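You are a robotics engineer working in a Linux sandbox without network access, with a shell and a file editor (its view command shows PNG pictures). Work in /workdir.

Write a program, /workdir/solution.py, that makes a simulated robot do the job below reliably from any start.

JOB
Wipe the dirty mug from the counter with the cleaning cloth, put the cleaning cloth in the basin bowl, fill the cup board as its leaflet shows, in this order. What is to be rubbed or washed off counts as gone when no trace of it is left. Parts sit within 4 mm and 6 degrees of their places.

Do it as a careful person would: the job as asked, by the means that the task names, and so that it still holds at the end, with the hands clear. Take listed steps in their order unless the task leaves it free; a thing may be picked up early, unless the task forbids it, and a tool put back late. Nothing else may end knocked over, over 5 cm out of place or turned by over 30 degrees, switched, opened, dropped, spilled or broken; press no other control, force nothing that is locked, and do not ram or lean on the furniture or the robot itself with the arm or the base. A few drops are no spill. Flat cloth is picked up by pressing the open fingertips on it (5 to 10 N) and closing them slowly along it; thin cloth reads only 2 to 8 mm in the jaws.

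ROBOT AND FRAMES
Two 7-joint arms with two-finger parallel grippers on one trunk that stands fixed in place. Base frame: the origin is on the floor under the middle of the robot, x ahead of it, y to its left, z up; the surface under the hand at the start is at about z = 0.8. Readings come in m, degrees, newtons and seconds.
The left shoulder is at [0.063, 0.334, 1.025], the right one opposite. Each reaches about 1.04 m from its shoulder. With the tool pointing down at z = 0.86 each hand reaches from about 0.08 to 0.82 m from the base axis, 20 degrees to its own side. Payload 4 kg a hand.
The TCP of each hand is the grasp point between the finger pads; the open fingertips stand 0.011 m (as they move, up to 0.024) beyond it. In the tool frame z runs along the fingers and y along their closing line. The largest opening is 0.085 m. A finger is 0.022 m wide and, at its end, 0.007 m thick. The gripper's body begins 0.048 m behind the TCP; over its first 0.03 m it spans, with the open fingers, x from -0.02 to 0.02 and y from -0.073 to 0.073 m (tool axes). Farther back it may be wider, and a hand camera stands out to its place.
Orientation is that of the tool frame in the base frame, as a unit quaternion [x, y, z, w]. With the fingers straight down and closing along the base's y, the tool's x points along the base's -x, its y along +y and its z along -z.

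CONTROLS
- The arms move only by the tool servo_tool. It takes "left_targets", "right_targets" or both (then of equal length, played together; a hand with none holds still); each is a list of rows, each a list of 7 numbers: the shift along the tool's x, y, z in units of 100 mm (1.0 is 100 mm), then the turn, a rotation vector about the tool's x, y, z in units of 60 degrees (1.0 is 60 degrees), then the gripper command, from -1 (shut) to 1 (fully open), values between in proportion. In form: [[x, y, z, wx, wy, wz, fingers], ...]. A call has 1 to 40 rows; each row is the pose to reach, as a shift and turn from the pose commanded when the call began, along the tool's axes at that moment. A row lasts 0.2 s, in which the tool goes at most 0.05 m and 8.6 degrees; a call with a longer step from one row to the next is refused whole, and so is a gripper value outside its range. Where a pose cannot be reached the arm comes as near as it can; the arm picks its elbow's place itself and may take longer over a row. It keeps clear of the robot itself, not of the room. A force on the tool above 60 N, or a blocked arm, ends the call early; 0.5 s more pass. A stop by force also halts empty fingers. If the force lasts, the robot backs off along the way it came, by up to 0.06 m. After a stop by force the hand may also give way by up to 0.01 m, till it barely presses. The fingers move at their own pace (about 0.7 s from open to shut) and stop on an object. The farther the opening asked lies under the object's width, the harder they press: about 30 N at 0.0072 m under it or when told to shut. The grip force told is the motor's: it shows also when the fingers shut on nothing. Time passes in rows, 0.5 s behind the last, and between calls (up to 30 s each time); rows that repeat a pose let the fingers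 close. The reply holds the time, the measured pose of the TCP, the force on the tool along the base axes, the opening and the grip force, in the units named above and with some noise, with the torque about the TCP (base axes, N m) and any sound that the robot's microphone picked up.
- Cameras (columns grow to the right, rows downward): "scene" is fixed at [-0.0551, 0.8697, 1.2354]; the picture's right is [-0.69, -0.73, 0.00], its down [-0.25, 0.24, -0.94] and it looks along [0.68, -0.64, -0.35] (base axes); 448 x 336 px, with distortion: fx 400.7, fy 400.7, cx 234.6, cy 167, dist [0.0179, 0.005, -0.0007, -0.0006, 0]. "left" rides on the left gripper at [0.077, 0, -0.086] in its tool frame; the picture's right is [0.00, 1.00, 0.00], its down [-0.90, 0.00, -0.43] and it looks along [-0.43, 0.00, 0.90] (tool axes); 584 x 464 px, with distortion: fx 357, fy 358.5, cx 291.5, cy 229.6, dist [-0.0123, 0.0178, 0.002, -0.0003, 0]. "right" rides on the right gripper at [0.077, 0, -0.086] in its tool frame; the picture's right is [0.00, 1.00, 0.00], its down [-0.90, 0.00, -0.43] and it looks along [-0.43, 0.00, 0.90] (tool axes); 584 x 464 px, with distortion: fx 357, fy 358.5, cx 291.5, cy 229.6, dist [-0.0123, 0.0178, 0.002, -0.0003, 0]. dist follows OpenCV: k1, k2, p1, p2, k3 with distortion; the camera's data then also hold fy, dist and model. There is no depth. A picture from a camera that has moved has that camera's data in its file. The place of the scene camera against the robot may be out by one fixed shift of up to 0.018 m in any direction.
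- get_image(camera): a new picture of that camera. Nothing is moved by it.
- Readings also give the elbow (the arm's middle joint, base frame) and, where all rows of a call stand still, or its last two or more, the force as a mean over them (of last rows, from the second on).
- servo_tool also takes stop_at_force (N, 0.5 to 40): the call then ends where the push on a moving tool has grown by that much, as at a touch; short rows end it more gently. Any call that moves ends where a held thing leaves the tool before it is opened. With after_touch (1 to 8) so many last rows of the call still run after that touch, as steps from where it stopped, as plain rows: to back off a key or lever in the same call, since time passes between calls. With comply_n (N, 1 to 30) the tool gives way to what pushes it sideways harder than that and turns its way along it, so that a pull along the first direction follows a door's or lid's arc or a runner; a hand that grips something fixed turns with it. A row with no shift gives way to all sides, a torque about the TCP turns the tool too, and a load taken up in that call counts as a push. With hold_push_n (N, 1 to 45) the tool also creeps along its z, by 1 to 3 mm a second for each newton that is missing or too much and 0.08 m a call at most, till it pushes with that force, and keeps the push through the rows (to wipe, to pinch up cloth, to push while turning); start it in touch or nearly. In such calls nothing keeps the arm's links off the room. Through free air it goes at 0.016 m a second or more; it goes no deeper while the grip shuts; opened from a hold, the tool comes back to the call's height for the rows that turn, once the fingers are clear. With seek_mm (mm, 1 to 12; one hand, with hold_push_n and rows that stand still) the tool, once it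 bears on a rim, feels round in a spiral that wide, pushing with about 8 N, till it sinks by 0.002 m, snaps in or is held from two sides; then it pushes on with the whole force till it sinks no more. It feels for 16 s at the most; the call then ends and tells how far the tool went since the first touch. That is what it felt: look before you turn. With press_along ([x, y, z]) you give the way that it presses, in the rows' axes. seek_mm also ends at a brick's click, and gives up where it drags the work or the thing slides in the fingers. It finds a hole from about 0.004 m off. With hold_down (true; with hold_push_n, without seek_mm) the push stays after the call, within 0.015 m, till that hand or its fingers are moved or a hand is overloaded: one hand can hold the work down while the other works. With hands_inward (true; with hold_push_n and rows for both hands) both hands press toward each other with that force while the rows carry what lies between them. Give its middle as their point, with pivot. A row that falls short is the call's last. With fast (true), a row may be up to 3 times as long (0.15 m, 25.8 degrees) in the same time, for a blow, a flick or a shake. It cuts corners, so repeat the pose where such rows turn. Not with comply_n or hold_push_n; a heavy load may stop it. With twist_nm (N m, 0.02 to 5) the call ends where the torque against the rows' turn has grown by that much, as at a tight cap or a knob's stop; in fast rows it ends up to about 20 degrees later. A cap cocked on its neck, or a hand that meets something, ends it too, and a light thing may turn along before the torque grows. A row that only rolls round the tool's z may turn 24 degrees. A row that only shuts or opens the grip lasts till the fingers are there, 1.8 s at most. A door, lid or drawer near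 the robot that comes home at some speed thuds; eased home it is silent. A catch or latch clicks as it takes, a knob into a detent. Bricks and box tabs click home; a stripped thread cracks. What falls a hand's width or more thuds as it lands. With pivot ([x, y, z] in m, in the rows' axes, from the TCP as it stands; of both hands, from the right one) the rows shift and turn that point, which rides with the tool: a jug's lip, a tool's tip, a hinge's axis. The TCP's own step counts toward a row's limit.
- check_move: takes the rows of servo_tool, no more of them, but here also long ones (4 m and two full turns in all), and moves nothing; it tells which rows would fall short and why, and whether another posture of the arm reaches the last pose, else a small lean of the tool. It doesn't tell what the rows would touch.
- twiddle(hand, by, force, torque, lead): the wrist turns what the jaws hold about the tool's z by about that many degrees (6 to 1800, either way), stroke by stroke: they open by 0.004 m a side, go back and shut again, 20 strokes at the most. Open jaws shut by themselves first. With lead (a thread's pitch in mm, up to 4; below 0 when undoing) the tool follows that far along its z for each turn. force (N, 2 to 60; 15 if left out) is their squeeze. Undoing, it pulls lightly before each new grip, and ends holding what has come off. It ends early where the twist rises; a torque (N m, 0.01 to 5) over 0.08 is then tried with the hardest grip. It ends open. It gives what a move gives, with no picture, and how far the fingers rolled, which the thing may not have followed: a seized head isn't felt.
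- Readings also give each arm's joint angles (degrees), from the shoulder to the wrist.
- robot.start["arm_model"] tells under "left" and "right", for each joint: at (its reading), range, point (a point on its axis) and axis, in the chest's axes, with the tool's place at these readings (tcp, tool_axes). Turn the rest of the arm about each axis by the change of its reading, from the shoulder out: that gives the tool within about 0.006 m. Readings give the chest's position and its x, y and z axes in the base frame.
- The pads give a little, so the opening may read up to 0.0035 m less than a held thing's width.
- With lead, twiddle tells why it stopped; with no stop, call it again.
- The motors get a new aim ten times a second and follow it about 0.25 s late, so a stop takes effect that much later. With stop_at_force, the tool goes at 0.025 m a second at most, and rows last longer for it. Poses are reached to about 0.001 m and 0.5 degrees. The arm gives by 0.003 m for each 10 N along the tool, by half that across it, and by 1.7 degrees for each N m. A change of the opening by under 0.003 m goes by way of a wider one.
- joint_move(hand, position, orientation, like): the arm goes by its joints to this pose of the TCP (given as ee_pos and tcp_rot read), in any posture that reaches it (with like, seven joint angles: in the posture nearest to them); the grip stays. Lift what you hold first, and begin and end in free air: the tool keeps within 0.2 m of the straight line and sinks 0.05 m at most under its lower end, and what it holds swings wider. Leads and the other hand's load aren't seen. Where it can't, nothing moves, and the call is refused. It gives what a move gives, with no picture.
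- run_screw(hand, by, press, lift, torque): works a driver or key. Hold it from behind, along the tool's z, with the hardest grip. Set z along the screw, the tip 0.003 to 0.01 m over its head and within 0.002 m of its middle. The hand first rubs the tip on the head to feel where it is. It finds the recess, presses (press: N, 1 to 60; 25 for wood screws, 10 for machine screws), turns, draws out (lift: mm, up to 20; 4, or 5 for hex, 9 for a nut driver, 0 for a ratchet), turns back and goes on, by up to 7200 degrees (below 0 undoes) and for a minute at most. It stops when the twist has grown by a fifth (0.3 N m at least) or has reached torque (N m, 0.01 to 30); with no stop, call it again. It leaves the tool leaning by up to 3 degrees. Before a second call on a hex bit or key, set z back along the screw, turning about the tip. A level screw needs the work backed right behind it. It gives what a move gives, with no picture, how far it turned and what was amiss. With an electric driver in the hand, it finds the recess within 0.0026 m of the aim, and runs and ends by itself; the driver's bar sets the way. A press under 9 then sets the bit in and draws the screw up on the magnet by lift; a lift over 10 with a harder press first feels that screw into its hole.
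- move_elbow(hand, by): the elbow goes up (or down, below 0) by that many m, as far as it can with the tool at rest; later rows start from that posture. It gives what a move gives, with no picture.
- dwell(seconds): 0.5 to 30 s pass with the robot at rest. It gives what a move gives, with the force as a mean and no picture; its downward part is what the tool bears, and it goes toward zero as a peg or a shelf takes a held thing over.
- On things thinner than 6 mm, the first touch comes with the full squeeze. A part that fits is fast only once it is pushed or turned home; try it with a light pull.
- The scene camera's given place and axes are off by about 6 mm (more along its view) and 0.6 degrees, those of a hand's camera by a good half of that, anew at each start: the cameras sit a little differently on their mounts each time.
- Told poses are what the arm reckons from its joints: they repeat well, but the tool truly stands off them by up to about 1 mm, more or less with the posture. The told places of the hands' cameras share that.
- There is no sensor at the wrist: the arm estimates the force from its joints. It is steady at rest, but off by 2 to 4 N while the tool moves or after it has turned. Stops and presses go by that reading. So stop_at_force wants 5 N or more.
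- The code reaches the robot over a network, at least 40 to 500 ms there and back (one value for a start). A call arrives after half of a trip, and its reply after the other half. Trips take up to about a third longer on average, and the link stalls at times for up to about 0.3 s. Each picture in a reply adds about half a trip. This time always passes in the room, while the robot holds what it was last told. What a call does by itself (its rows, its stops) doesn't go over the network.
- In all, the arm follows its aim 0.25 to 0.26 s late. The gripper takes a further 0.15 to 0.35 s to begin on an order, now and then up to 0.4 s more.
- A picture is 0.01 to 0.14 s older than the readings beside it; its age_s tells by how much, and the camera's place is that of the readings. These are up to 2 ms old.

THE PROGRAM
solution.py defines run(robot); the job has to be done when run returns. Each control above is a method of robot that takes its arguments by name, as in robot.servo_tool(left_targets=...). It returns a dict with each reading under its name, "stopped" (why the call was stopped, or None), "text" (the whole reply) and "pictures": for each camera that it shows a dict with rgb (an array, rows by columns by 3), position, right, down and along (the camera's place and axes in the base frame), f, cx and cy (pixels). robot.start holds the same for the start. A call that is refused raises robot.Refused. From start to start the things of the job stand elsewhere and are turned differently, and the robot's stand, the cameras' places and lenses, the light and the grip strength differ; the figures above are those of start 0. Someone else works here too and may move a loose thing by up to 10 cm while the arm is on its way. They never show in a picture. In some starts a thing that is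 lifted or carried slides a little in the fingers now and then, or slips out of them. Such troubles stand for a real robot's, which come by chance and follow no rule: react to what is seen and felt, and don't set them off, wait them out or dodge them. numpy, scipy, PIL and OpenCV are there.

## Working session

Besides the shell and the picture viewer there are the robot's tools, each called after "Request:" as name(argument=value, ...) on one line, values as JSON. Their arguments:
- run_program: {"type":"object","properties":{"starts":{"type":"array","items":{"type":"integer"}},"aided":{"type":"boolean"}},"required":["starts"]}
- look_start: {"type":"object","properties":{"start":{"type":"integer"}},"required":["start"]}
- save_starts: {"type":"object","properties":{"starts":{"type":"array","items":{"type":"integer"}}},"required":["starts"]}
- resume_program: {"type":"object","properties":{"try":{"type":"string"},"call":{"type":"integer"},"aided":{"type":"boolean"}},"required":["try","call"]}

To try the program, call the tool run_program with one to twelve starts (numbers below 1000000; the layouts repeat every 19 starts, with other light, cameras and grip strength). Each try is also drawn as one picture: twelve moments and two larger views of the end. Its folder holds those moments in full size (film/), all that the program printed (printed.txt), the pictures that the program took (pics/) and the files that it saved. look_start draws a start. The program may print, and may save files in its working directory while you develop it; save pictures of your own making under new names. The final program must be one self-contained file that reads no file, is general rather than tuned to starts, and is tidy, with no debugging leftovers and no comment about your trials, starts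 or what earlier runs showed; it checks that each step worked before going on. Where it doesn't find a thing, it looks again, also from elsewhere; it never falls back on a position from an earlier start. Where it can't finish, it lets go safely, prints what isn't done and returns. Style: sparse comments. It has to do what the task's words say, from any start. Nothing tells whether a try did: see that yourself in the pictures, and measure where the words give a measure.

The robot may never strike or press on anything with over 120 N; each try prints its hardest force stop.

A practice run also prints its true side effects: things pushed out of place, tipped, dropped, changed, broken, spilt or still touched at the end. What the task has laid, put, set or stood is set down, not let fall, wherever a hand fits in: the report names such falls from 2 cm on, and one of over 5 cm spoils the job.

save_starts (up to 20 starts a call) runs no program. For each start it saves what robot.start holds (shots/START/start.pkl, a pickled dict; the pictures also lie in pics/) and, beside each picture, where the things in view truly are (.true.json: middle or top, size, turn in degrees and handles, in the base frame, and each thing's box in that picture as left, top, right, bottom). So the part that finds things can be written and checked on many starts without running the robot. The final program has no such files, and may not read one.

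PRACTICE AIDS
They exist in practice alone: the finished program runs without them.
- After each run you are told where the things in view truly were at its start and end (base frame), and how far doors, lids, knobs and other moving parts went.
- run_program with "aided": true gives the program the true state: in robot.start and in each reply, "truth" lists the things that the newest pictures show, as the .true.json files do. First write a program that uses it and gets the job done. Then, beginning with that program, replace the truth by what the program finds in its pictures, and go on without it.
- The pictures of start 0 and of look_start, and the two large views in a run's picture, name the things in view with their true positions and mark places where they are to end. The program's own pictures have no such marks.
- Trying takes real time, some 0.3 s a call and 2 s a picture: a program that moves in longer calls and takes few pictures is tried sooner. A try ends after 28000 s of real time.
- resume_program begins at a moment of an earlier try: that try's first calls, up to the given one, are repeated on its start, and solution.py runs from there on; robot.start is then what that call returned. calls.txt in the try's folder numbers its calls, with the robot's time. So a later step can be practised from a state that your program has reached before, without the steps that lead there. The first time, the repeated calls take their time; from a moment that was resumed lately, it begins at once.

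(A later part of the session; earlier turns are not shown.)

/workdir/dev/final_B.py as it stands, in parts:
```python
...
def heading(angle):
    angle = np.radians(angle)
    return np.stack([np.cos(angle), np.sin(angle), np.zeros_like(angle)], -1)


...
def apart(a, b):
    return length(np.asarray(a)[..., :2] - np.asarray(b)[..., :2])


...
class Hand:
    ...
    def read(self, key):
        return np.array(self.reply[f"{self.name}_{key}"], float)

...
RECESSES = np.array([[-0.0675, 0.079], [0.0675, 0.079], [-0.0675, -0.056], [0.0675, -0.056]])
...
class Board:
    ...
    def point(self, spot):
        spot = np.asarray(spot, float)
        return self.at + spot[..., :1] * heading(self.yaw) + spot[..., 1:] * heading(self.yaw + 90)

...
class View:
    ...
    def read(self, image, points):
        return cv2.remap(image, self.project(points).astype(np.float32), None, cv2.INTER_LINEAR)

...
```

Request:
run_program(starts=[1012,1013,1014,1015,1016,1017,1018,1021,1023,1027,1030,1035], aided=false)

```text
start 1012: the program ran to its end; ended at 731 s after 339 calls; force stops 0; side effects: none; picture: runs/018_start1012/film.png
truly, at the start (base frame, m): cleaning cloth middle [0.735, -0.432, 0.815], its own corners [[0.678, -0.424, 0.822], [0.762, -0.446, 0.834], [0.795, -0.363, 0.804], [0.715, -0.357, 0.813]], 41% lying open; mug middle [0.412, -0.222, 0.844], turned 17.0 degrees; basin bowl top [0.845, -0.05, 0.828], turned -90.0 degrees; cup board middle [0.626, 0.309, 0.81], turned -78.0 degrees; steel coaster middle [0.346, 0.08, 0.812], turned -1.0 degrees; mug middle [0.44, -0.086, 0.844], turned 169.0 degrees; steel coaster middle [0.348, 0.194, 0.812], turned -1.0 degrees; steel coaster middle [0.35, 0.308, 0.812], turned -1.0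 degrees; clear glass middle [0.414, -0.345, 0.843], turned -76.0 degrees; steel coaster middle [0.352, 0.422, 0.812], turned -1.0 degrees; smoked glass middle [0.483, -0.472, 0.844], turned 31.0 degrees; towel middle [0.647, -0.064, 0.841], its own corners [[0.559, 0.123, 0.809], [0.519, -0.238, 0.809], [0.756, -0.245, 0.834], [0.756, 0.119, 0.832]], 45% lying open; long tray middle [0.349, 0.251, 0.804], turned -91.0 degrees
truly, at the end (base frame, m): cleaning cloth middle [0.833, -0.136, 0.846], its own corners [[0.84, -0.17, 0.831], [0.875, -0.156, 0.875], [0.917, -0.134, 0.831], [0.787, -0.076, 0.833]], 32% lying open; mug middle [0.724, 0.267, 0.862], turned -76.0 degrees; cup board middle [0.627, 0.334, 0.81], turned -78.0 degrees; steel coaster middle [0.559, 0.388, 0.822], turned 0.0 degrees; mug middle [0.695, 0.398, 0.862], turned -75.0 degrees; steel coaster middle [0.587, 0.256, 0.822], turned 0.0 degrees; steel coaster middle [0.69, 0.416, 0.822], turned 0.0 degrees; clear glass middle [0.56, 0.389, 0.861], turned -71.0 degrees; steel coaster middle [0.719, 0.284, 0.822], turned -4.0 degrees; smoked glass middle [0.588, 0.256, 0.862], turned 22.0 degrees; hairbrush middle [0.626, 0.563, 0.82], turned -42.0 degrees
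truly, parts that move: tap lever turns from 0 (shut) to 24 (open) degrees: -0 at the start, -0 to -0 on the way, -0 at the end; tap heat collar turns from -45 (shut) to 45 (open) degrees: -33 at the start, -33 to -33 on the way, -33 at the end; pop-up plug slides from 0 (shut) to 11 (open) mm: -0 at the start, -0 to -0 on the way, -0 at the end; top left vanity drawer slides from 0 (shut) to 465 (open) mm: 0 at the start, 0 to 0 on the way, 0 at the end; second left vanity drawer slides from 0 (shut) to 465 (open) mm: 0 at the start, 0 to 0 on the way, 0 at the end; third left vanity drawer slides from 0 (shut) to 465 (open) mm: 0 at the start, 0 to 0 on the way, 0 at the end
Trouble: the smoked glass slipped from the fingers
Done.

start 1013: the program ran to its end; ended at 791 s after 330 calls; force stops 0; side effects: none; picture: runs/018_start1013/film.png
truly, at the start (base frame, m): cleaning cloth middle [0.785, -0.482, 0.815], its own corners [[0.728, -0.474, 0.822], [0.812, -0.496, 0.834], [0.845, -0.413, 0.804], [0.765, -0.407, 0.813]], 41% lying open; mug middle [0.439, -0.354, 0.844], turned 12.0 degrees; basin bowl top [0.895, -0.1, 0.828], turned -90.0 degrees; cup board middle [0.69, 0.261, 0.81], turned -75.0 degrees; steel coaster middle [0.397, -0.002, 0.812], turned 1.0 degrees; mug middle [0.448, -0.143, 0.844], turned -175.0 degrees; steel coaster middle [0.395, 0.112, 0.812], turned 1.0 degrees; steel coaster middle [0.392, 0.226, 0.812], turned 1.0 degrees; clear glass middle [0.454, -0.48, 0.843], turned -47.0 degrees; steel coaster middle [0.376, 0.35, 0.812], turned 108.0 degrees; smoked glass middle [0.579, -0.412, 0.844], turned -72.0 degrees; towel middle [0.697, -0.114, 0.841], its own corners [[0.609, 0.073, 0.809], [0.569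, -0.288, 0.809], [0.806, -0.295, 0.834], [0.806, 0.069, 0.832]], 45% lying open; long tray middle [0.393, 0.169, 0.804], turned -89.0 degrees
truly, at the end (base frame, m): cleaning cloth middle [0.9, -0.182, 0.847], its own corners [[0.91, -0.206, 0.83], [0.913, -0.198, 0.887], [0.955, -0.19, 0.831], [0.87, -0.107, 0.835]], 29% lying open; mug middle [0.786, 0.217, 0.862], turned -77.0 degrees; cup board middle [0.69, 0.282, 0.81], turned -76.0 degrees; steel coaster middle [0.62, 0.336, 0.822], turned 0.0 degrees; mug middle [0.754, 0.349, 0.862], turned -79.0 degrees; steel coaster middle [0.651, 0.204, 0.822], turned 0.0 degrees; steel coaster middle [0.75, 0.368, 0.822], turned 3.0 degrees; clear glass middle [0.62, 0.335, 0.861], turned -48.0 degrees; steel coaster middle [0.783, 0.236, 0.822], turned 160.0 degrees; smoked glass middle [0.652, 0.204, 0.862], turned -71.0 degrees; hairbrush middle [0.676, 0.513, 0.82], turned -42.0 degrees
truly, parts that move: tap lever turns from 0 (shut) to 24 (open) degrees: -0 at the start, -0 to -0 on the way, -0 at the end; pop-up plug slides from 0 (shut) to 11 (open) mm: -0 at the start, -0 to -0 on the way, -0 at the end; tap heat collar turns from -45 (shut) to 45 (open) degrees: -33 at the start, -33 to -33 on the way, -33 at the end; top right vanity drawer slides from 0 (shut) to 465 (open) mm: 0 at the start, 0 to 0 on the way, 0 at the end; top left vanity drawer slides from 0 (shut) to 465 (open) mm: 0 at the start, 0 to 0 on the way, 0 at the end; second right vanity drawer slides from 0 (shut) to 465 (open) mm: 0 at the start, 0 to 0 on the way, 0 at the end; second left vanity drawer slides from 0 (shut) to 465 (open) mm: 0 at the start, 0 to 0 on the way, 0 at the end
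Trouble: the coaster has been moved
Done.

start 1014: the program ran to its end; ended at 683 s after 271 calls; force stops 0; side effects: none; picture: runs/018_start1014/film.png
truly, at the start (base frame, m): cleaning cloth middle [0.785, -0.332, 0.815], its own corners [[0.728, -0.324, 0.822], [0.812, -0.346, 0.834], [0.845, -0.263, 0.804], [0.765, -0.257, 0.813]], 41% lying open; mug middle [0.425, -0.17, 0.844], turned -179.0 degrees; basin bowl top [0.895, 0.05, 0.828], turned -90.0 degrees; cup board middle [0.72, 0.417, 0.81], turned -84.0 degrees; steel coaster middle [0.431, 0.124, 0.812], turned -6.0 degrees; mug middle [0.414, -0.022, 0.844], turned -169.0 degrees; steel coaster middle [0.443, 0.238, 0.812], turned -6.0 degrees; steel coaster middle [0.454, 0.351, 0.812], turned -6.0 degrees; clear glass middle [0.414, -0.361, 0.843], turned -162.0 degrees; steel coaster middle [0.466, 0.464, 0.812], turned -6.0 degrees; smoked glass middle [0.521, -0.278, 0.844], turned -6.0 degrees; towel middle [0.697, 0.036, 0.841], its own corners [[0.609, 0.223, 0.809], [0.569, -0.138, 0.809], [0.806, -0.145, 0.834], [0.806, 0.219, 0.832]], 45% lying open; long tray middle [0.449, 0.294, 0.804], turned -96.0 degrees; top right vanity drawer middle [0.55, -0.404, 0.678], slid to 0.0 (shut 0.0, open 0.465)
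truly, at the end (base frame, m): cleaning cloth middle [0.904, -0.036, 0.848], its own corners [[0.934, -0.055, 0.831], [0.914, -0.074, 0.878], [0.96, -0.07, 0.831], [0.864, 0.004, 0.835]], 27% lying open; mug middle [0.78, 0.37, 0.862], turned -83.0 degrees; basin bowl top [0.895, 0.05, 0.828], turned -90.0 degrees; cup board middle [0.693, 0.448, 0.81], turned -85.0 degrees; steel coaster middle [0.631, 0.51, 0.822], turned -5.0 degrees; mug middle [0.767, 0.504, 0.862], turned -85.0 degrees; steel coaster middle [0.645, 0.375, 0.822], turned -5.0 degrees; steel coaster middle [0.765, 0.523, 0.822], turned -5.0 degrees; clear glass middle [0.631, 0.51, 0.861], turned -162.0 degrees; steel coaster middle [0.779, 0.388, 0.822], turned -7.0 degrees; smoked glass middle [0.643, 0.376, 0.862], turned -8.0 degrees; hairbrush middle [0.676, 0.663, 0.82], turned -42.0 degrees; long tray middle [0.449, 0.294, 0.804], turned -96.0 degrees
truly, parts that move: top right vanity drawer slides from 0 (shut) to 465 (open) mm: 0 at the start, 0 to 0 on the way, 0 at the end; dish soap pump slides from 0 (shut) to 14 (open) mm: -0 at the start, -0 to -0 on the way, -0 at the end; top left vanity drawer slides from 0 (shut) to 465 (open) mm: 0 at the start, 0 to 0 on the way, 0 at the end; pop-up plug slides from 0 (shut) to 11 (open) mm: -0 at the start, -0 to -0 on the way, -0 at the end; tap lever turns from 0 (shut) to 24 (open) degrees: -0 at the start, -0 to -0 on the way, -0 at the end; tap heat collar turns from -45 (shut) to 45 (open) degrees: -33 at the start, -33 to -33 on the way, -33 at the end; second right vanity drawer slides from 0 (shut) to 465 (open) mm: 0 at the start, 0 to 0 on the way, 0 at the end; second left vanity drawer slides from 0 (shut) to 465 (open)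 mm: 0 at the start, 0 to 0 on the way, 0 at the end
Done.

start 1015: the program ran to its end; ended at 822 s after 370 calls; force stops 0; side effects: none; picture: runs/018_start1015/film.png
truly, at the start (base frame, m): cleaning cloth middle [0.685, -0.332, 0.815], its own corners [[0.628, -0.324, 0.822], [0.712, -0.346, 0.834], [0.745, -0.263, 0.804], [0.665, -0.257, 0.813]], 41% lying open; mug middle [0.298, -0.202, 0.844], turned 88.0 degrees; basin bowl top [0.795, 0.05, 0.828], turned -90.0 degrees; cup board middle [0.614, 0.427, 0.81], turned -85.0 degrees; steel coaster middle [0.32, 0.248, 0.812], turned -9.0 degrees; mug middle [0.311, 0.02, 0.844], turned 92.0 degrees; steel coaster middle [0.338, 0.361, 0.812], turned -9.0 degrees; steel coaster middle [0.356, 0.474, 0.812], turned -9.0 degrees; clear glass middle [0.467, -0.464, 0.843], turned -106.0 degrees; steel coaster middle [0.387, 0.586, 0.812], turned 174.0 degrees; smoked glass middle [0.434, -0.227, 0.844], turned -101.0 degrees; towel middle [0.597, 0.036, 0.841], its own corners [[0.509, 0.223, 0.809], [0.469, -0.138, 0.809], [0.706, -0.145, 0.834], [0.706, 0.219, 0.832]], 45% lying open; long tray middle [0.347, 0.417, 0.804], turned -99.0 degrees
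truly, at the end (base frame, m): cleaning cloth middle [0.785, -0.062, 0.848], its own corners [[0.801, -0.071, 0.83], [0.823, -0.021, 0.831], [0.862, -0.031, 0.83], [0.764, -0.013, 0.859]], 24% lying open; mug middle [0.699, 0.373, 0.862], turned -87.0 degrees; basin bowl top [0.795, 0.05, 0.828], turned -90.0 degrees; cup board middle [0.615, 0.454, 0.81], turned -87.0 degrees; steel coaster middle [0.556, 0.518, 0.822], turned -7.0 degrees; mug middle [0.691, 0.507, 0.862], turned -87.0 degrees; steel coaster middle [0.562, 0.383, 0.822], turned -9.0 degrees; steel coaster middle [0.69, 0.527, 0.822], turned -9.0 degrees; clear glass middle [0.554, 0.519, 0.861], turned -105.0 degrees; steel coaster middle [0.698, 0.39, 0.822], turned 174.0 degrees; smoked glass middle [0.563, 0.383, 0.862], turned -107.0 degrees; hairbrush middle [0.576, 0.663, 0.82], turned -42.0 degrees; long tray middle [0.347, 0.417, 0.804], turned -99.0 degrees; dish soap pump middle [0.839, -0.558, 0.968], slid to -0.0 (shut 0.0, open 0.014)
truly, parts that move: dish soap pump slides from 0 (shut) to 14 (open) mm: -0 at the start, -0 to -0 on the way, -0 at the end; tap lever turns from 0 (shut) to 24 (open) degrees: -0 at the start, -0 to -0 on the way, -0 at the end; tap heat collar turns from -45 (shut) to 45 (open) degrees: -33 at the start, -33 to -33 on the way, -33 at the end; hand wash pump slides from 0 (shut) to 14 (open) mm: -0 at the start, -0 to -0 on the way, -0 at the end; pop-up plug slides from 0 (shut) to 11 (open) mm: -0 at the start, -0 to -0 on the way, -0 at the end
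Trouble: the fingers missed the clear glass
Done.

start 1016: the program ran to its end; ended at 763 s after 326 calls; force stops 0; side effects: none; picture: runs/018_start1016/film.png
truly, at the start (base frame, m): cleaning cloth middle [0.785, -0.482, 0.815], its own corners [[0.728, -0.474, 0.822], [0.812, -0.496, 0.834], [0.845, -0.413, 0.804], [0.765, -0.407, 0.813]], 41% lying open; mug middle [0.408, -0.304, 0.844], turned 83.0 degrees; basin bowl top [0.895, -0.1, 0.828], turned -90.0 degrees; cup board middle [0.711, 0.274, 0.81], turned -91.0 degrees; steel coaster middle [0.468, 0.029, 0.812], turned -3.0 degrees; mug middle [0.472, -0.146, 0.844], turned -89.0 degrees; steel coaster middle [0.474, 0.143, 0.812], turned -3.0 degrees; steel coaster middle [0.481, 0.257, 0.812], turned -3.0 degrees; clear glass middle [0.454, -0.485, 0.843], turned -26.0 degrees; steel coaster middle [0.487, 0.37, 0.812], turned -3.0 degrees; smoked glass middle [0.573, -0.496, 0.844], turned -172.0 degrees; long tray middle [0.477, 0.2, 0.804], turned -93.0 degrees; towel middle [0.697, -0.114, 0.841], its own corners [[0.609, 0.073, 0.809], [0.569, -0.288, 0.809], [0.806, -0.295, 0.834], [0.806, 0.069, 0.832]], 45% lying open
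truly, at the end (base frame, m): cleaning cloth middle [0.896, -0.184, 0.847], its own corners [[0.917, -0.213, 0.831], [0.941, -0.214, 0.889], [0.953, -0.18, 0.831], [0.838, -0.118, 0.831]], 29% lying open; mug middle [0.783, 0.22, 0.862], turned -94.0 degrees; cup board middle [0.707, 0.309, 0.81], turned -92.0 degrees; steel coaster middle [0.649, 0.245, 0.822], turned -4.0 degrees; mug middle [0.788, 0.355, 0.862], turned -91.0 degrees; steel coaster middle [0.654, 0.38, 0.822], turned -4.0 degrees; steel coaster middle [0.784, 0.239, 0.822], turned -2.0 degrees; clear glass middle [0.655, 0.38, 0.861], turned -24.0 degrees; steel coaster middle [0.789, 0.375, 0.822], turned -2.0 degrees; smoked glass middle [0.649, 0.245, 0.862], turned -168.0 degrees; hairbrush middle [0.676, 0.513, 0.82], turned -42.0 degrees
truly, parts that move: tap lever turns from 0 (shut) to 24 (open) degrees: -0 at the start, -0 to -0 on the way, -0 at the end; pop-up plug slides from 0 (shut) to 11 (open) mm: -0 at the start, -0 to -0 on the way, -0 at the end; tap heat collar turns from -45 (shut) to 45 (open) degrees: -33 at the start, -33 to -33 on the way, -33 at the end; dish soap pump slides from 0 (shut) to 14 (open) mm: -0 at the start, -0 to -0 on the way, -0 at the end; top right vanity drawer slides from 0 (shut) to 465 (open) mm: 0 at the start, 0 to 0 on the way, 0 at the end; hand wash pump slides from 0 (shut) to 14 (open) mm: -0 at the start, -0 to -0 on the way, -0 at the end; top left vanity drawer slides from 0 (shut) to 465 (open) mm: 0 at the start, 0 to 0 on the way, 0 at the end; second right vanity drawer slides from 0 (shut) to 465 (open) mm: 0 at the start, 0 to 0 on the way, 0 at the end
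Trouble: the coaster slipped from the fingers
Done.

start 1017: the program ran to its end; ended at 725 s after 316 calls; force stops 0; side effects: none; picture: runs/018_start1017/film.png
truly, at the start (base frame, m): cleaning cloth middle [0.735, -0.432, 0.815], its own corners [[0.678, -0.424, 0.822], [0.762, -0.446, 0.834], [0.795, -0.363, 0.804], [0.715, -0.357, 0.813]], 41% lying open; mug middle [0.364, -0.291, 0.844], turned 60.0 degrees; basin bowl top [0.845, -0.05, 0.828], turned -90.0 degrees; cup board middle [0.65, 0.346, 0.81], turned -94.0 degrees; steel coaster middle [0.349, 0.073, 0.812], turned -9.0 degrees; mug middle [0.345, -0.099, 0.844], turned -90.0 degrees; steel coaster middle [0.366, 0.185, 0.812], turned -9.0 degrees; steel coaster middle [0.384, 0.298, 0.812], turned -9.0 degrees; clear glass middle [0.397, -0.515, 0.843], turned 42.0 degrees; steel coaster middle [0.401, 0.423, 0.812], turned -20.0 degrees; smoked glass middle [0.507, -0.364, 0.844], turned -87.0 degrees; towel middle [0.647, -0.064, 0.841], its own corners [[0.559, 0.123, 0.809], [0.519, -0.238, 0.809], [0.756, -0.245, 0.834], [0.756, 0.119, 0.832]], 45% lying open; long tray middle [0.375, 0.242, 0.804], turned -99.0 degrees
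truly, at the end (base frame, m): cleaning cloth middle [0.841, -0.137, 0.846], its own corners [[0.868, -0.109, 0.833], [0.882, -0.237, 0.832], [0.929, -0.113, 0.834], [0.831, -0.045, 0.832]], 33% lying open; mug middle [0.723, 0.275, 0.862], turned -94.0 degrees; cup board middle [0.651, 0.366, 0.81], turned -94.0 degrees; steel coaster middle [0.592, 0.301, 0.822], turned -8.0 degrees; mug middle [0.734, 0.409, 0.862], turned -92.0 degrees; steel coaster middle [0.6, 0.436, 0.822], turned -8.0 degrees; steel coaster middle [0.726, 0.293, 0.822], turned -2.0 degrees; clear glass middle [0.6, 0.436, 0.861], turned 42.0 degrees; steel coaster middle [0.734, 0.428, 0.822], turned -21.0 degrees; smoked glass middle [0.59, 0.304, 0.862], turned -90.0 degrees; hairbrush middle [0.626, 0.563, 0.82], turned -42.0 degrees
truly, parts that move: tap lever turns from 0 (shut) to 24 (open) degrees: -0 at the start, -0 to -0 on the way, -0 at the end; tap heat collar turns from -45 (shut) to 45 (open) degrees: -33 at the start, -33 to -33 on the way, -33 at the end; pop-up plug slides from 0 (shut) to 11 (open) mm: -0 at the start, -0 to -0 on the way, -0 at the end; dish soap pump slides from 0 (shut) to 14 (open) mm: -0 at the start, -0 to -0 on the way, -0 at the end; top right vanity drawer slides from 0 (shut) to 465 (open) mm: 0 at the start, 0 to 0 on the way, 0 at the end; hand wash pump slides from 0 (shut) to 14 (open) mm: -0 at the start, -0 to -0 on the way, -0 at the end; top left vanity drawer slides from 0 (shut) to 465 (open) mm: 0 at the start, 0 to 0 on the way, 0 at the end; second right vanity drawer slides from 0 (shut) to 465 (open) mm: 0 at the start, 0 to 0 on the way, 0 at the end
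Trouble: the left hand stopped short (out of reach)
Done.

start 1018: the program ran to its end; ended at 829 s after 341 calls; force stops 0; side effects: none; picture: runs/018_start1018/film.png
truly, at the start (base frame, m): cleaning cloth middle [0.735, -0.332, 0.815], its own corners [[0.678, -0.324, 0.822], [0.762, -0.346, 0.834], [0.796, -0.263, 0.804], [0.715, -0.257, 0.813]], 41% lying open; mug middle [0.409, -0.174, 0.844], turned -103.0 degrees; basin bowl top [0.845, 0.05, 0.828], turned -90.0 degrees; cup board middle [0.639, 0.423, 0.81], turned -79.0 degrees; steel coaster middle [0.366, 0.189, 0.812], turned 3.0 degrees; mug middle [0.391, -0.018, 0.844], turned -21.0 degrees; steel coaster middle [0.36, 0.303, 0.812], turned 3.0 degrees; steel coaster middle [0.354, 0.417, 0.812], turned 3.0 degrees; clear glass middle [0.357, -0.345, 0.843], turned 67.0 degrees; steel coaster middle [0.349, 0.53, 0.812], turned 3.0 degrees; smoked glass middle [0.529, -0.34, 0.844], turned -43.0 degrees
truly, at the end (base frame, m): cleaning cloth middle [0.845, -0.021, 0.849], its own corners [[0.84, -0.034, 0.83], [0.886, -0.099, 0.831], [0.95, -0.022, 0.833], [0.818, 0.023, 0.831]], 27% lying open; mug middle [0.731, 0.372, 0.862], turned -81.0 degrees; basin bowl top [0.845, 0.05, 0.828], turned -90.0 degrees; cup board middle [0.639, 0.441, 0.81], turned -79.0 degrees; steel coaster middle [0.571, 0.499, 0.822], turned 2.0 degrees; mug middle [0.708, 0.503, 0.862], turned -79.0 degrees; steel coaster middle [0.597, 0.365, 0.822], turned 3.0 degrees; steel coaster middle [0.704, 0.524, 0.822], turned 28.0 degrees; clear glass middle [0.573, 0.498, 0.861], turned 72.0 degrees; steel coaster middle [0.73, 0.39, 0.822], turned 1.0 degrees; smoked glass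 middle [0.599, 0.365, 0.862], turned -43.0 degrees; hairbrush middle [0.626, 0.663, 0.82], turned -42.0 degrees; long tray middle [0.357, 0.36, 0.804], turned -87.0 degrees; top left vanity drawer middle [0.5, 0.51, 0.678], slid to 0.0 (shut 0.0, open 0.465)
truly, parts that move: top left vanity drawer slides from 0 (shut) to 465 (open) mm: 0 at the start, 0 to 0 on the way, 0 at the end; tap lever turns from 0 (shut) to 24 (open) degrees: -0 at the start, -0 to -0 on the way, -0 at the end; tap heat collar turns from -45 (shut) to 45 (open) degrees: -33 at the start, -33 to -33 on the way, -33 at the end; dish soap pump slides from 0 (shut) to 14 (open) mm: -0 at the start, -0 to -0 on the way, -0 at the end; top right vanity drawer slides from 0 (shut) to 465 (open) mm: 0 at the start, 0 to 0 on the way, 0 at the end; pop-up plug slides from 0 (shut) to 11 (open) mm: -0 at the start, -0 to -0 on the way, -0 at the end; second right vanity drawer slides from 0 (shut) to 465 (open) mm: 0 at the start, 0 to 0 on the way, 0 at the end; second left vanity drawer slides from 0 (shut) to 465 (open) mm: 0 at the start, 0 to 0 on the way, 0 at the end
Trouble: the coaster slipped from the fingers
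Done.

start 1021: the program ran to its end; ended at 712 s after 331 calls; force stops 0; side effects: none; picture: runs/018_start1021/film.png
truly, at the start (base frame, m): cleaning cloth middle [0.735, -0.382, 0.815], its own corners [[0.678, -0.374, 0.822], [0.762, -0.396, 0.834], [0.795, -0.313, 0.804], [0.715, -0.307, 0.813]], 41% lying open; mug middle [0.347, -0.206, 0.844], turned -172.0 degrees; basin bowl top [0.845, 0.0, 0.828], turned -90.0 degrees; cup board middle [0.682, 0.381, 0.81], turned -87.0 degrees; steel coaster middle [0.468, -0.017, 0.808], turned 172.0 degrees; mug middle [0.306, -0.03, 0.844], turned -137.0 degrees; steel coaster middle [0.436, 0.201, 0.812], turned -142.0 degrees; steel coaster middle [0.432, 0.416, 0.812], turned -1.0 degrees; clear glass middle [0.341, -0.379, 0.843], turned 141.0 degrees; steel coaster middle [0.433, 0.53, 0.812], turned -1.0 degrees; smoked glass middle [0.513, -0.29, 0.844], turned -87.0 degrees; towel middle [0.647, -0.014, 0.841], its own corners [[0.559, 0.173, 0.809], [0.519, -0.188, 0.809], [0.756, -0.195, 0.834], [0.756, 0.169, 0.832]], 45% lying open; long tray middle [0.431, 0.359, 0.804], turned -91.0 degrees
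truly, at the end (base frame, m): cleaning cloth middle [0.851, -0.075, 0.849], its own corners [[0.858, -0.091, 0.83], [0.849, -0.082, 0.883], [0.937, -0.078, 0.831], [0.829, -0.022, 0.833]], 25% lying open; mug middle [0.765, 0.322, 0.862], turned -89.0 degrees; cup board middle [0.682, 0.402, 0.81], turned -87.0 degrees; steel coaster middle [0.621, 0.467, 0.822], turned 170.0 degrees; mug middle [0.761, 0.455, 0.862], turned -83.0 degrees; steel coaster middle [0.63, 0.332, 0.822], turned -143.0 degrees; steel coaster middle [0.757, 0.475, 0.822], turned 2.0 degrees; clear glass middle [0.622, 0.468, 0.861], turned 134.0 degrees; steel coaster middle [0.764, 0.339, 0.822], turned -2.0 degrees; smoked glass middle [0.63, 0.333, 0.862], turned -91.0 degrees; hairbrush middle [0.626, 0.613, 0.82], turned -42.0 degrees; long tray middle [0.431, 0.359, 0.804], turned -91.0 degrees
truly, parts that move: tap lever turns from 0 (shut) to 24 (open) degrees: -0 at the start, -0 to -0 on the way, -0 at the end; tap heat collar turns from -45 (shut) to 45 (open) degrees: -33 at the start, -33 to -33 on the way, -33 at the end; top right vanity drawer slides from 0 (shut) to 465 (open) mm: 0 at the start, 0 to 0 on the way, 0 at the end; top left vanity drawer slides from 0 (shut) to 465 (open) mm: 0 at the start, 0 to 0 on the way, 0 at the end; pop-up plug slides from 0 (shut) to 11 (open) mm: -0 at the start, -0 to -0 on the way, -0 at the end; second left vanity drawer slides from 0 (shut) to 465 (open) mm: 0 at the start, 0 to 0 on the way, 0 at the end; third left vanity drawer slides from 0 (shut) to 465 (open) mm: 0 at the start, 0 to 0 on the way, 0 at the end
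Done.

start 1023: the program ran to its end; ended at 787 s after 369 calls; force stops 0; side effects: none; picture: runs/018_start1023/film.png
truly, at the start (base frame, m): cleaning cloth middle [0.785, -0.382, 0.815], its own corners [[0.728, -0.374, 0.822], [0.812, -0.396, 0.834], [0.845, -0.313, 0.804], [0.765, -0.307, 0.813]], 41% lying open; mug middle [0.352, -0.321, 0.844], turned 107.0 degrees; basin bowl top [0.895, 0.0, 0.828], turned -90.0 degrees; cup board middle [0.701, 0.37, 0.81], turned -83.0 degrees; steel coaster middle [0.414, 0.12, 0.812], turned -5.0 degrees; mug middle [0.48, -0.046, 0.844], turned -97.0 degrees; steel coaster middle [0.424, 0.233, 0.812], turned -5.0 degrees; steel coaster middle [0.434, 0.347, 0.812], turned -5.0 degrees; clear glass middle [0.56, -0.449, 0.843], turned 137.0 degrees; steel coaster middle [0.444, 0.46, 0.812], turned -5.0 degrees; smoked glass middle [0.579, -0.288, 0.844], turned -178.0 degrees; long tray middle [0.429, 0.29, 0.804], turned -95.0 degrees; towel middle [0.697, -0.014, 0.841], its own corners [[0.609, 0.173, 0.809], [0.569, -0.188, 0.809], [0.806, -0.195, 0.834], [0.806, 0.169, 0.832]], 45% lying open
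truly, at the end (base frame, m): cleaning cloth middle [0.895, -0.079, 0.848], its own corners [[0.912, -0.106, 0.831], [0.921, -0.117, 0.885], [0.993, -0.115, 0.832], [0.879, -0.028, 0.833]], 24% lying open; mug middle [0.791, 0.319, 0.862], turned -81.0 degrees; cup board middle [0.702, 0.393, 0.81], turned -83.0 degrees; steel coaster middle [0.638, 0.454, 0.822], turned -6.0 degrees; mug middle [0.774, 0.451, 0.862], turned -83.0 degrees; steel coaster middle [0.655, 0.32, 0.822], turned -4.0 degrees; steel coaster middle [0.771, 0.471, 0.822], turned -3.0 degrees; clear glass middle [0.639, 0.453, 0.861], turned 138.0 degrees; steel coaster middle [0.789, 0.336, 0.822], turned -5.0 degrees; smoked glass middle [0.656, 0.319, 0.862], turned 179.0 degrees; hairbrush middle [0.676, 0.613, 0.82], turned -42.0 degrees; long tray middle [0.429, 0.29, 0.804], turned -95.0 degrees
truly, parts that move: tap lever turns from 0 (shut) to 24 (open) degrees: -0 at the start, -0 to -0 on the way, -0 at the end; pop-up plug slides from 0 (shut) to 11 (open) mm: -0 at the start, -0 to -0 on the way, -0 at the end; top right vanity drawer slides from 0 (shut) to 465 (open) mm: 0 at the start, 0 to 0 on the way, 0 at the end; top left vanity drawer slides from 0 (shut) to 465 (open) mm: 0 at the start, 0 to 0 on the way, 0 at the end; tap heat collar turns from -45 (shut) to 45 (open) degrees: -33 at the start, -33 to -33 on the way, -33 at the end; second right vanity drawer slides from 0 (shut) to 465 (open) mm: 0 at the start, 0 to 0 on the way, 0 at the end; second left vanity drawer slides from 0 (shut) to 465 (open) mm: 0 at the start, 0 to 0 on the way, 0 at the end; third left vanity drawer slides from 0 (shut) to 465 (open) mm: 0 at the start, 0 to 0 on the way, 0 at the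 end
Done.

start 1027: the program ran to its end; ended at 792 s after 353 calls; force stops 0; side effects: none; picture: runs/018_start1027/film.png
truly, at the start (base frame, m): cleaning cloth middle [0.835, -0.382, 0.815], its own corners [[0.778, -0.374, 0.822], [0.862, -0.396, 0.834], [0.896, -0.313, 0.804], [0.815, -0.307, 0.813]], 41% lying open; mug middle [0.451, -0.193, 0.844], turned -113.0 degrees; basin bowl top [0.945, 0.0, 0.828], turned -90.0 degrees; cup board middle [0.756, 0.372, 0.81], turned -86.0 degrees; steel coaster middle [0.461, 0.173, 0.812], turned -6.0 degrees; mug middle [0.464, -0.024, 0.844], turned -102.0 degrees; steel coaster middle [0.472, 0.286, 0.812], turned -6.0 degrees; steel coaster middle [0.484, 0.399, 0.812], turned -6.0 degrees; clear glass middle [0.569, -0.436, 0.843], turned 90.0 degrees; steel coaster middle [0.495, 0.513, 0.812], turned -6.0 degrees; smoked glass middle [0.619, -0.319, 0.844], turned 9.0 degrees; long tray middle [0.478, 0.343, 0.804], turned -96.0 degrees
truly, at the end (base frame, m): cleaning cloth middle [0.959, -0.082, 0.85], its own corners [[0.922, -0.088, 0.83], [0.967, -0.037, 0.83], [1.004, -0.079, 0.832], [0.928, -0.076, 0.838]], 24% lying open; mug middle [0.809, 0.322, 0.862], turned -87.0 degrees; cup board middle [0.726, 0.402, 0.81], turned -86.0 degrees; steel coaster middle [0.666, 0.466, 0.822], turned -6.0 degrees; mug middle [0.803, 0.455, 0.862], turned -87.0 degrees; steel coaster middle [0.674, 0.332, 0.822], turned -7.0 degrees; steel coaster middle [0.801, 0.475, 0.822], turned -6.0 degrees; clear glass middle [0.665, 0.466, 0.861], turned 83.0 degrees; steel coaster middle [0.81, 0.34, 0.822], turned -7.0 degrees; smoked glass middle [0.674, 0.331, 0.862], turned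 9.0 degrees; long tray middle [0.478, 0.343, 0.804], turned -96.0 degrees
truly, parts that move: top right vanity drawer slides from 0 (shut) to 465 (open) mm: 0 at the start, 0 to 0 on the way, 0 at the end; top left vanity drawer slides from 0 (shut) to 465 (open) mm: 0 at the start, 0 to 0 on the way, 0 at the end; pop-up plug slides from 0 (shut) to 11 (open) mm: -0 at the start, -0 to -0 on the way, -0 at the end; tap lever turns from 0 (shut) to 24 (open) degrees: -0 at the start, -0 to -0 on the way, -0 at the end; tap heat collar turns from -45 (shut) to 45 (open) degrees: -33 at the start, -33 to -33 on the way, -33 at the end
Done.

start 1030: the program ran to its end; ended at 710 s after 320 calls; force stops 0; side effects: none; picture: runs/018_start1030/film.png
truly, at the start (base frame, m): cleaning cloth middle [0.785, -0.482, 0.815], its own corners [[0.728, -0.474, 0.822], [0.812, -0.496, 0.834], [0.846, -0.413, 0.804], [0.765, -0.407, 0.813]], 41% lying open; mug middle [0.503, -0.314, 0.844], turned -96.0 degrees; basin bowl top [0.895, -0.1, 0.828], turned -90.0 degrees; cup board middle [0.72, 0.269, 0.81], turned -87.0 degrees; steel coaster middle [0.398, 0.042, 0.812], turned -1.0 degrees; mug middle [0.477, -0.145, 0.844], turned -114.0 degrees; steel coaster middle [0.4, 0.156, 0.812], turned -1.0 degrees; steel coaster middle [0.402, 0.27, 0.812], turned -1.0 degrees; clear glass middle [0.364, -0.584, 0.843], turned 132.0 degrees; steel coaster middle [0.401, 0.397, 0.812], turned -107.0 degrees; smoked glass middle [0.579, -0.476, 0.844], turned 67.0 degrees; long tray middle [0.401, 0.214, 0.804], turned -91.0 degrees; towel middle [0.697, -0.114, 0.841], its own corners [[0.609, 0.073, 0.809], [0.569, -0.288, 0.809], [0.806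, -0.295, 0.834], [0.806, 0.069, 0.832]], 45% lying open
truly, at the end (base frame, m): cleaning cloth middle [0.898, -0.189, 0.848], its own corners [[0.9, -0.157, 0.831], [0.935, -0.216, 0.885], [0.968, -0.191, 0.831], [0.862, -0.168, 0.836]], 26% lying open; mug middle [0.786, 0.223, 0.862], turned -88.0 degrees; cup board middle [0.704, 0.305, 0.81], turned -88.0 degrees; steel coaster middle [0.646, 0.371, 0.822], turned -1.0 degrees; mug middle [0.783, 0.356, 0.862], turned -87.0 degrees; steel coaster middle [0.65, 0.236, 0.822], turned -3.0 degrees; steel coaster middle [0.78, 0.377, 0.822], turned 1.0 degrees; clear glass middle [0.645, 0.371, 0.861], turned 131.0 degrees; steel coaster middle [0.787, 0.241, 0.822], turned -91.0 degrees; smoked glass middle [0.651, 0.237, 0.862], turned 70.0 degrees; hairbrush middle [0.676, 0.513, 0.82], turned -42.0 degrees
truly, parts that move: tap lever turns from 0 (shut) to 24 (open) degrees: -0 at the start, -0 to -0 on the way, -0 at the end; pop-up plug slides from 0 (shut) to 11 (open) mm: -0 at the start, -0 to -0 on the way, -0 at the end; tap heat collar turns from -45 (shut) to 45 (open) degrees: -33 at the start, -33 to -33 on the way, -33 at the end; dish soap pump slides from 0 (shut) to 14 (open) mm: -0 at the start, -0 to -0 on the way, -0 at the end; top right vanity drawer slides from 0 (shut) to 465 (open) mm: 0 at the start, 0 to 0 on the way, 0 at the end; hand wash pump slides from 0 (shut) to 14 (open) mm: -0 at the start, -0 to -0 on the way, -0 at the end; top left vanity drawer slides from 0 (shut) to 465 (open) mm: 0 at the start, 0 to 0 on the way, 0 at the end; second left vanity drawer slides from 0 (shut) to 465 (open) mm: 0 at the start, 0 to 0 on the way, 0 at the end
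Done.

start 1035: the program ran to its end; ended at 722 s after 290 calls; force stops 0; side effects: none; picture: runs/018_start1035/film.png
truly, at the start (base frame, m): cleaning cloth middle [0.785, -0.482, 0.815], its own corners [[0.728, -0.474, 0.822], [0.812, -0.496, 0.834], [0.846, -0.413, 0.804], [0.765, -0.407, 0.813]], 41% lying open; mug middle [0.409, -0.304, 0.844], turned 83.0 degrees; basin bowl top [0.895, -0.1, 0.828], turned -90.0 degrees; cup board middle [0.711, 0.275, 0.81], turned -91.0 degrees; steel coaster middle [0.468, 0.029, 0.812], turned -3.0 degrees; mug middle [0.472, -0.146, 0.844], turned -89.0 degrees; steel coaster middle [0.474, 0.143, 0.812], turned -3.0 degrees; steel coaster middle [0.48, 0.257, 0.812], turned -3.0 degrees; clear glass middle [0.454, -0.484, 0.843], turned -26.0 degrees; steel coaster middle [0.487, 0.37, 0.812], turned -3.0 degrees; smoked glass middle [0.573, -0.495, 0.844], turned -172.0 degrees; towel middle [0.697, -0.114, 0.841], its own corners [[0.609, 0.073, 0.809], [0.569, -0.288, 0.809], [0.806, -0.295, 0.834], [0.806, 0.069, 0.832]], 45% lying open; long tray middle [0.477, 0.2, 0.804], turned -93.0 degrees
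truly, at the end (base frame, m): cleaning cloth middle [0.89, -0.198, 0.846], its own corners [[0.909, -0.18, 0.831], [0.922, -0.207, 0.898], [0.939, -0.152, 0.845], [0.866, -0.175, 0.835]], 30% lying open; mug middle [0.783, 0.225, 0.862], turned -91.0 degrees; cup board middle [0.707, 0.312, 0.81], turned -92.0 degrees; steel coaster middle [0.648, 0.247, 0.822], turned -4.0 degrees; mug middle [0.787, 0.359, 0.862], turned -92.0 degrees; steel coaster middle [0.654, 0.382, 0.822], turned -4.0 degrees; steel coaster middle [0.784, 0.243, 0.822], turned -2.0 degrees; clear glass middle [0.654, 0.383, 0.861], turned -25.0 degrees; steel coaster middle [0.789, 0.378, 0.822], turned -4.0 degrees; smoked glass middle [0.647, 0.247, 0.862], turned -174.0 degrees; hairbrush middle [0.676, 0.513, 0.82], turned -42.0 degrees
truly, parts that move: tap lever turns from 0 (shut) to 24 (open) degrees: -0 at the start, -0 to -0 on the way, -0 at the end; pop-up plug slides from 0 (shut) to 11 (open) mm: -0 at the start, -0 to -0 on the way, -0 at the end; tap heat collar turns from -45 (shut) to 45 (open) degrees: -33 at the start, -33 to -33 on the way, -33 at the end; top right vanity drawer slides from 0 (shut) to 465 (open) mm: 0 at the start, 0 to 0 on the way, 0 at the end; top left vanity drawer slides from 0 (shut) to 465 (open) mm: 0 at the start, 0 to 0 on the way, 0 at the end; second right vanity drawer slides from 0 (shut) to 465 (open) mm: 0 at the start, 0 to 0 on the way, 0 at the end; second left vanity drawer slides from 0 (shut) to 465 (open) mm: 0 at the start, 0 to 0 on the way, 0 at the end; third left vanity drawer slides from 0 (shut) to 465 (open) mm: 0 at the start, 0 to 0 on the way, 0 at the end
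Done.
```

```bash
cd /workdir; cat > dev/endcheck.py <<'E'
"""rows: start | board x y yaw | grey x y yaw | cream x y yaw | clear x y | smoked x y | 4 coasters x y"""
exec(open('/workdir/dev/lib.py').read())
for line in sys.stdin:
    if not line.strip(): continue
    n,*v=line.split(); v=np.array(v,float); P=lambda i: np.array([v[i]/1000,v[i+1]/1000,0])
    B=Board(P(0),v[2]); S=[B.point(r) for r in RECESSES]
    off=[apart(P(3)-0.019*heading(v[5]),S[1]),apart(P(6)-0.019*heading(v[8]),S[0]),apart(P(9),S[2]),apart(P(11),S[3])]
    mid=[apart(P(3),S[1]+0.019*heading(v[2])),apart(P(6),S[0]+0.019*heading(v[2]))]
    co=[min(apart(P(i),s) for s in S) for i in range(13,len(v),2)]
    print(n,'cups',(1000*np.array(off)).round(1),'mug middles',(1000*np.array(mid)).round(1),'yaw',v[5]-v[2],v[8]-v[2],'coasters',(1000*np.array(co)).round(1))
E
python3 dev/endcheck.py <<'E'
1012 627 334 -78 724 267 -76 695 398 -75 560 389 588 256 559 388 587 256 690 416 719 284
1013 690 282 -76 786 217 -77 754 349 -79 620 335 652 204 620 336 651 204 750 368 783 236
1014 693 448 -85 780 370 -83 767 504 -85 631 510 643 376 631 510 645 375 765 523 779 388
1015 615 454 -87 699 373 -87 691 507 -87 554 519 563 383 556 518 562 383 690 527 698 390
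1016 707 309 -92 783 220 -94 788 355 -91 655 380 649 245 649 245 654 380 784 239 789 375
1017 651 366 -94 723 275 -94 734 409 -92 600 436 590 304 592 301 600 436 726 293 734 428
1018 639 441 -79 731 372 -81 708 503 -79 573 498 599 365 571 499 597 365 704 524 730 390
1021 682 402 -87 765 322 -89 761 455 -83 622 468 630 333 621 467 630 332 757 475 764 339
1023 702 393 -83 791 319 -81 774 451 -83 639 453 656 319 638 454 655 320 771 471 789 336
1027 726 402 -86 809 322 -87 803 455 -87 665 466 674 331 666 466 674 332 801 475 810 340
1030 704 305 -88 786 223 -88 783 356 -87 645 371 651 237 646 371 650 236 780 377 787 241
1035 707 312 -92 783 225 -91 787 359 -92 654 383 647 247 648 247 654 382 784 243 789 378
E
cat /tmp/mg.py
```

```text
1012 cups [1.5 0.2 1.9 1.8] mug middles [2.1 0.8] yaw 2.0 3.0 coasters [0.9 0.8 0.5 0.8]
1013 cups [1.3 1.  1.2 1. ] mug middles [1.6 1.2] yaw -1.0 -3.0 coasters [2.2 1.4 1.4 0.4]
1014 cups [1.2 0.9 0.5 0.2] mug middles [1.5 0.9] yaw 2.0 0.0 coasters [0.5 2.1 1.2 1.5]
1015 cups [1.4 0.6 1.6 0.8] mug middles [1.4 0.6] yaw 0.0 0.0 coasters [0.7 0.9 1.5 0.9]
1016 cups [0.7 0.3 2.3 1.5] mug middles [0.2 0.5] yaw -2.0 1.0 coasters [1.5 1.7 0.5 1.5]
1017 cups [1.1 0.2 1.3 1.5] mug middles [1.1 0.8] yaw 0.0 2.0 coasters [2.2 1.3 0.9 0.5]
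1018 cups [1.7 1.  2.3 2.3] mug middles [2.2 1. ] yaw -2.0 0.0 coasters [2.4 0.9 1.7 0.6]
1021 cups [2.3 1.4 1.6 1.4] mug middles [2.3 2.7] yaw -2.0 4.0 coasters [1.6 0.5 1.5 0.5]
1023 cups [2.2 0.6 0.8 1.4] mug middles [2.2 0.6] yaw 2.0 0.0 coasters [0.8 0.9 1.8 0.5]
1027 cups [1.7 2.1 0.7 0.9] mug middles [2.  1.8] yaw -1.0 -1.0 coasters [0.8 1.5 0.9 0.5]
1030 cups [1.7 1.4 0.8 1.5] mug middles [1.7 1.8] yaw 0.0 1.0 coasters [0.6 0.6 1.9 1.8]
1035 cups [2.2 1.4 1.7 1.8] mug middles [2.2 1.4] yaw 1.0 0.0 coasters [0.8 0.8 1.3 1.5]
exec(open('/workdir/dev/lib.py').read())
import os
ims=[];labs=[]
def crop(p,m):
    v=view(p); c=v.project(m.top); r=int(1.25*v.picture['f']*m.kind.radius/length(v.lens-m.top))
    im=cv2.getRectSubPix(v.rgb,(2*r,2*r),tuple(map(float,c))); w=np.percentile(v.rgb,75,axis=(0,1))
    return cv2.resize(im,(230,230),interpolation=cv2.INTER_CUBIC)*1.5
for r in sys.argv[1:]:
    P=pics(r); L=[]
    for p in P:
        m=[t for t in things(p) if t.kind is GREY_MUG]
        if m and p['tag'].endswith('locate') and apart(p['pic']['position'],m[0].at)<0.05 and p['pic']['position'][2]<1.1: L.append((p,m[0]))
    w=[x for x in L if x[0]['tag']=='wipe_once/locate']
    for (p,m),l in ((L[0],'before'),(w[-1],'wiped'),(L[-1],'end')):
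        ims.append(crop(p,m)); labs.append(r[4:]+' '+l)
tile(ims,6,'/tmp/mg.png',gamma=1.8,labels=labs)
```

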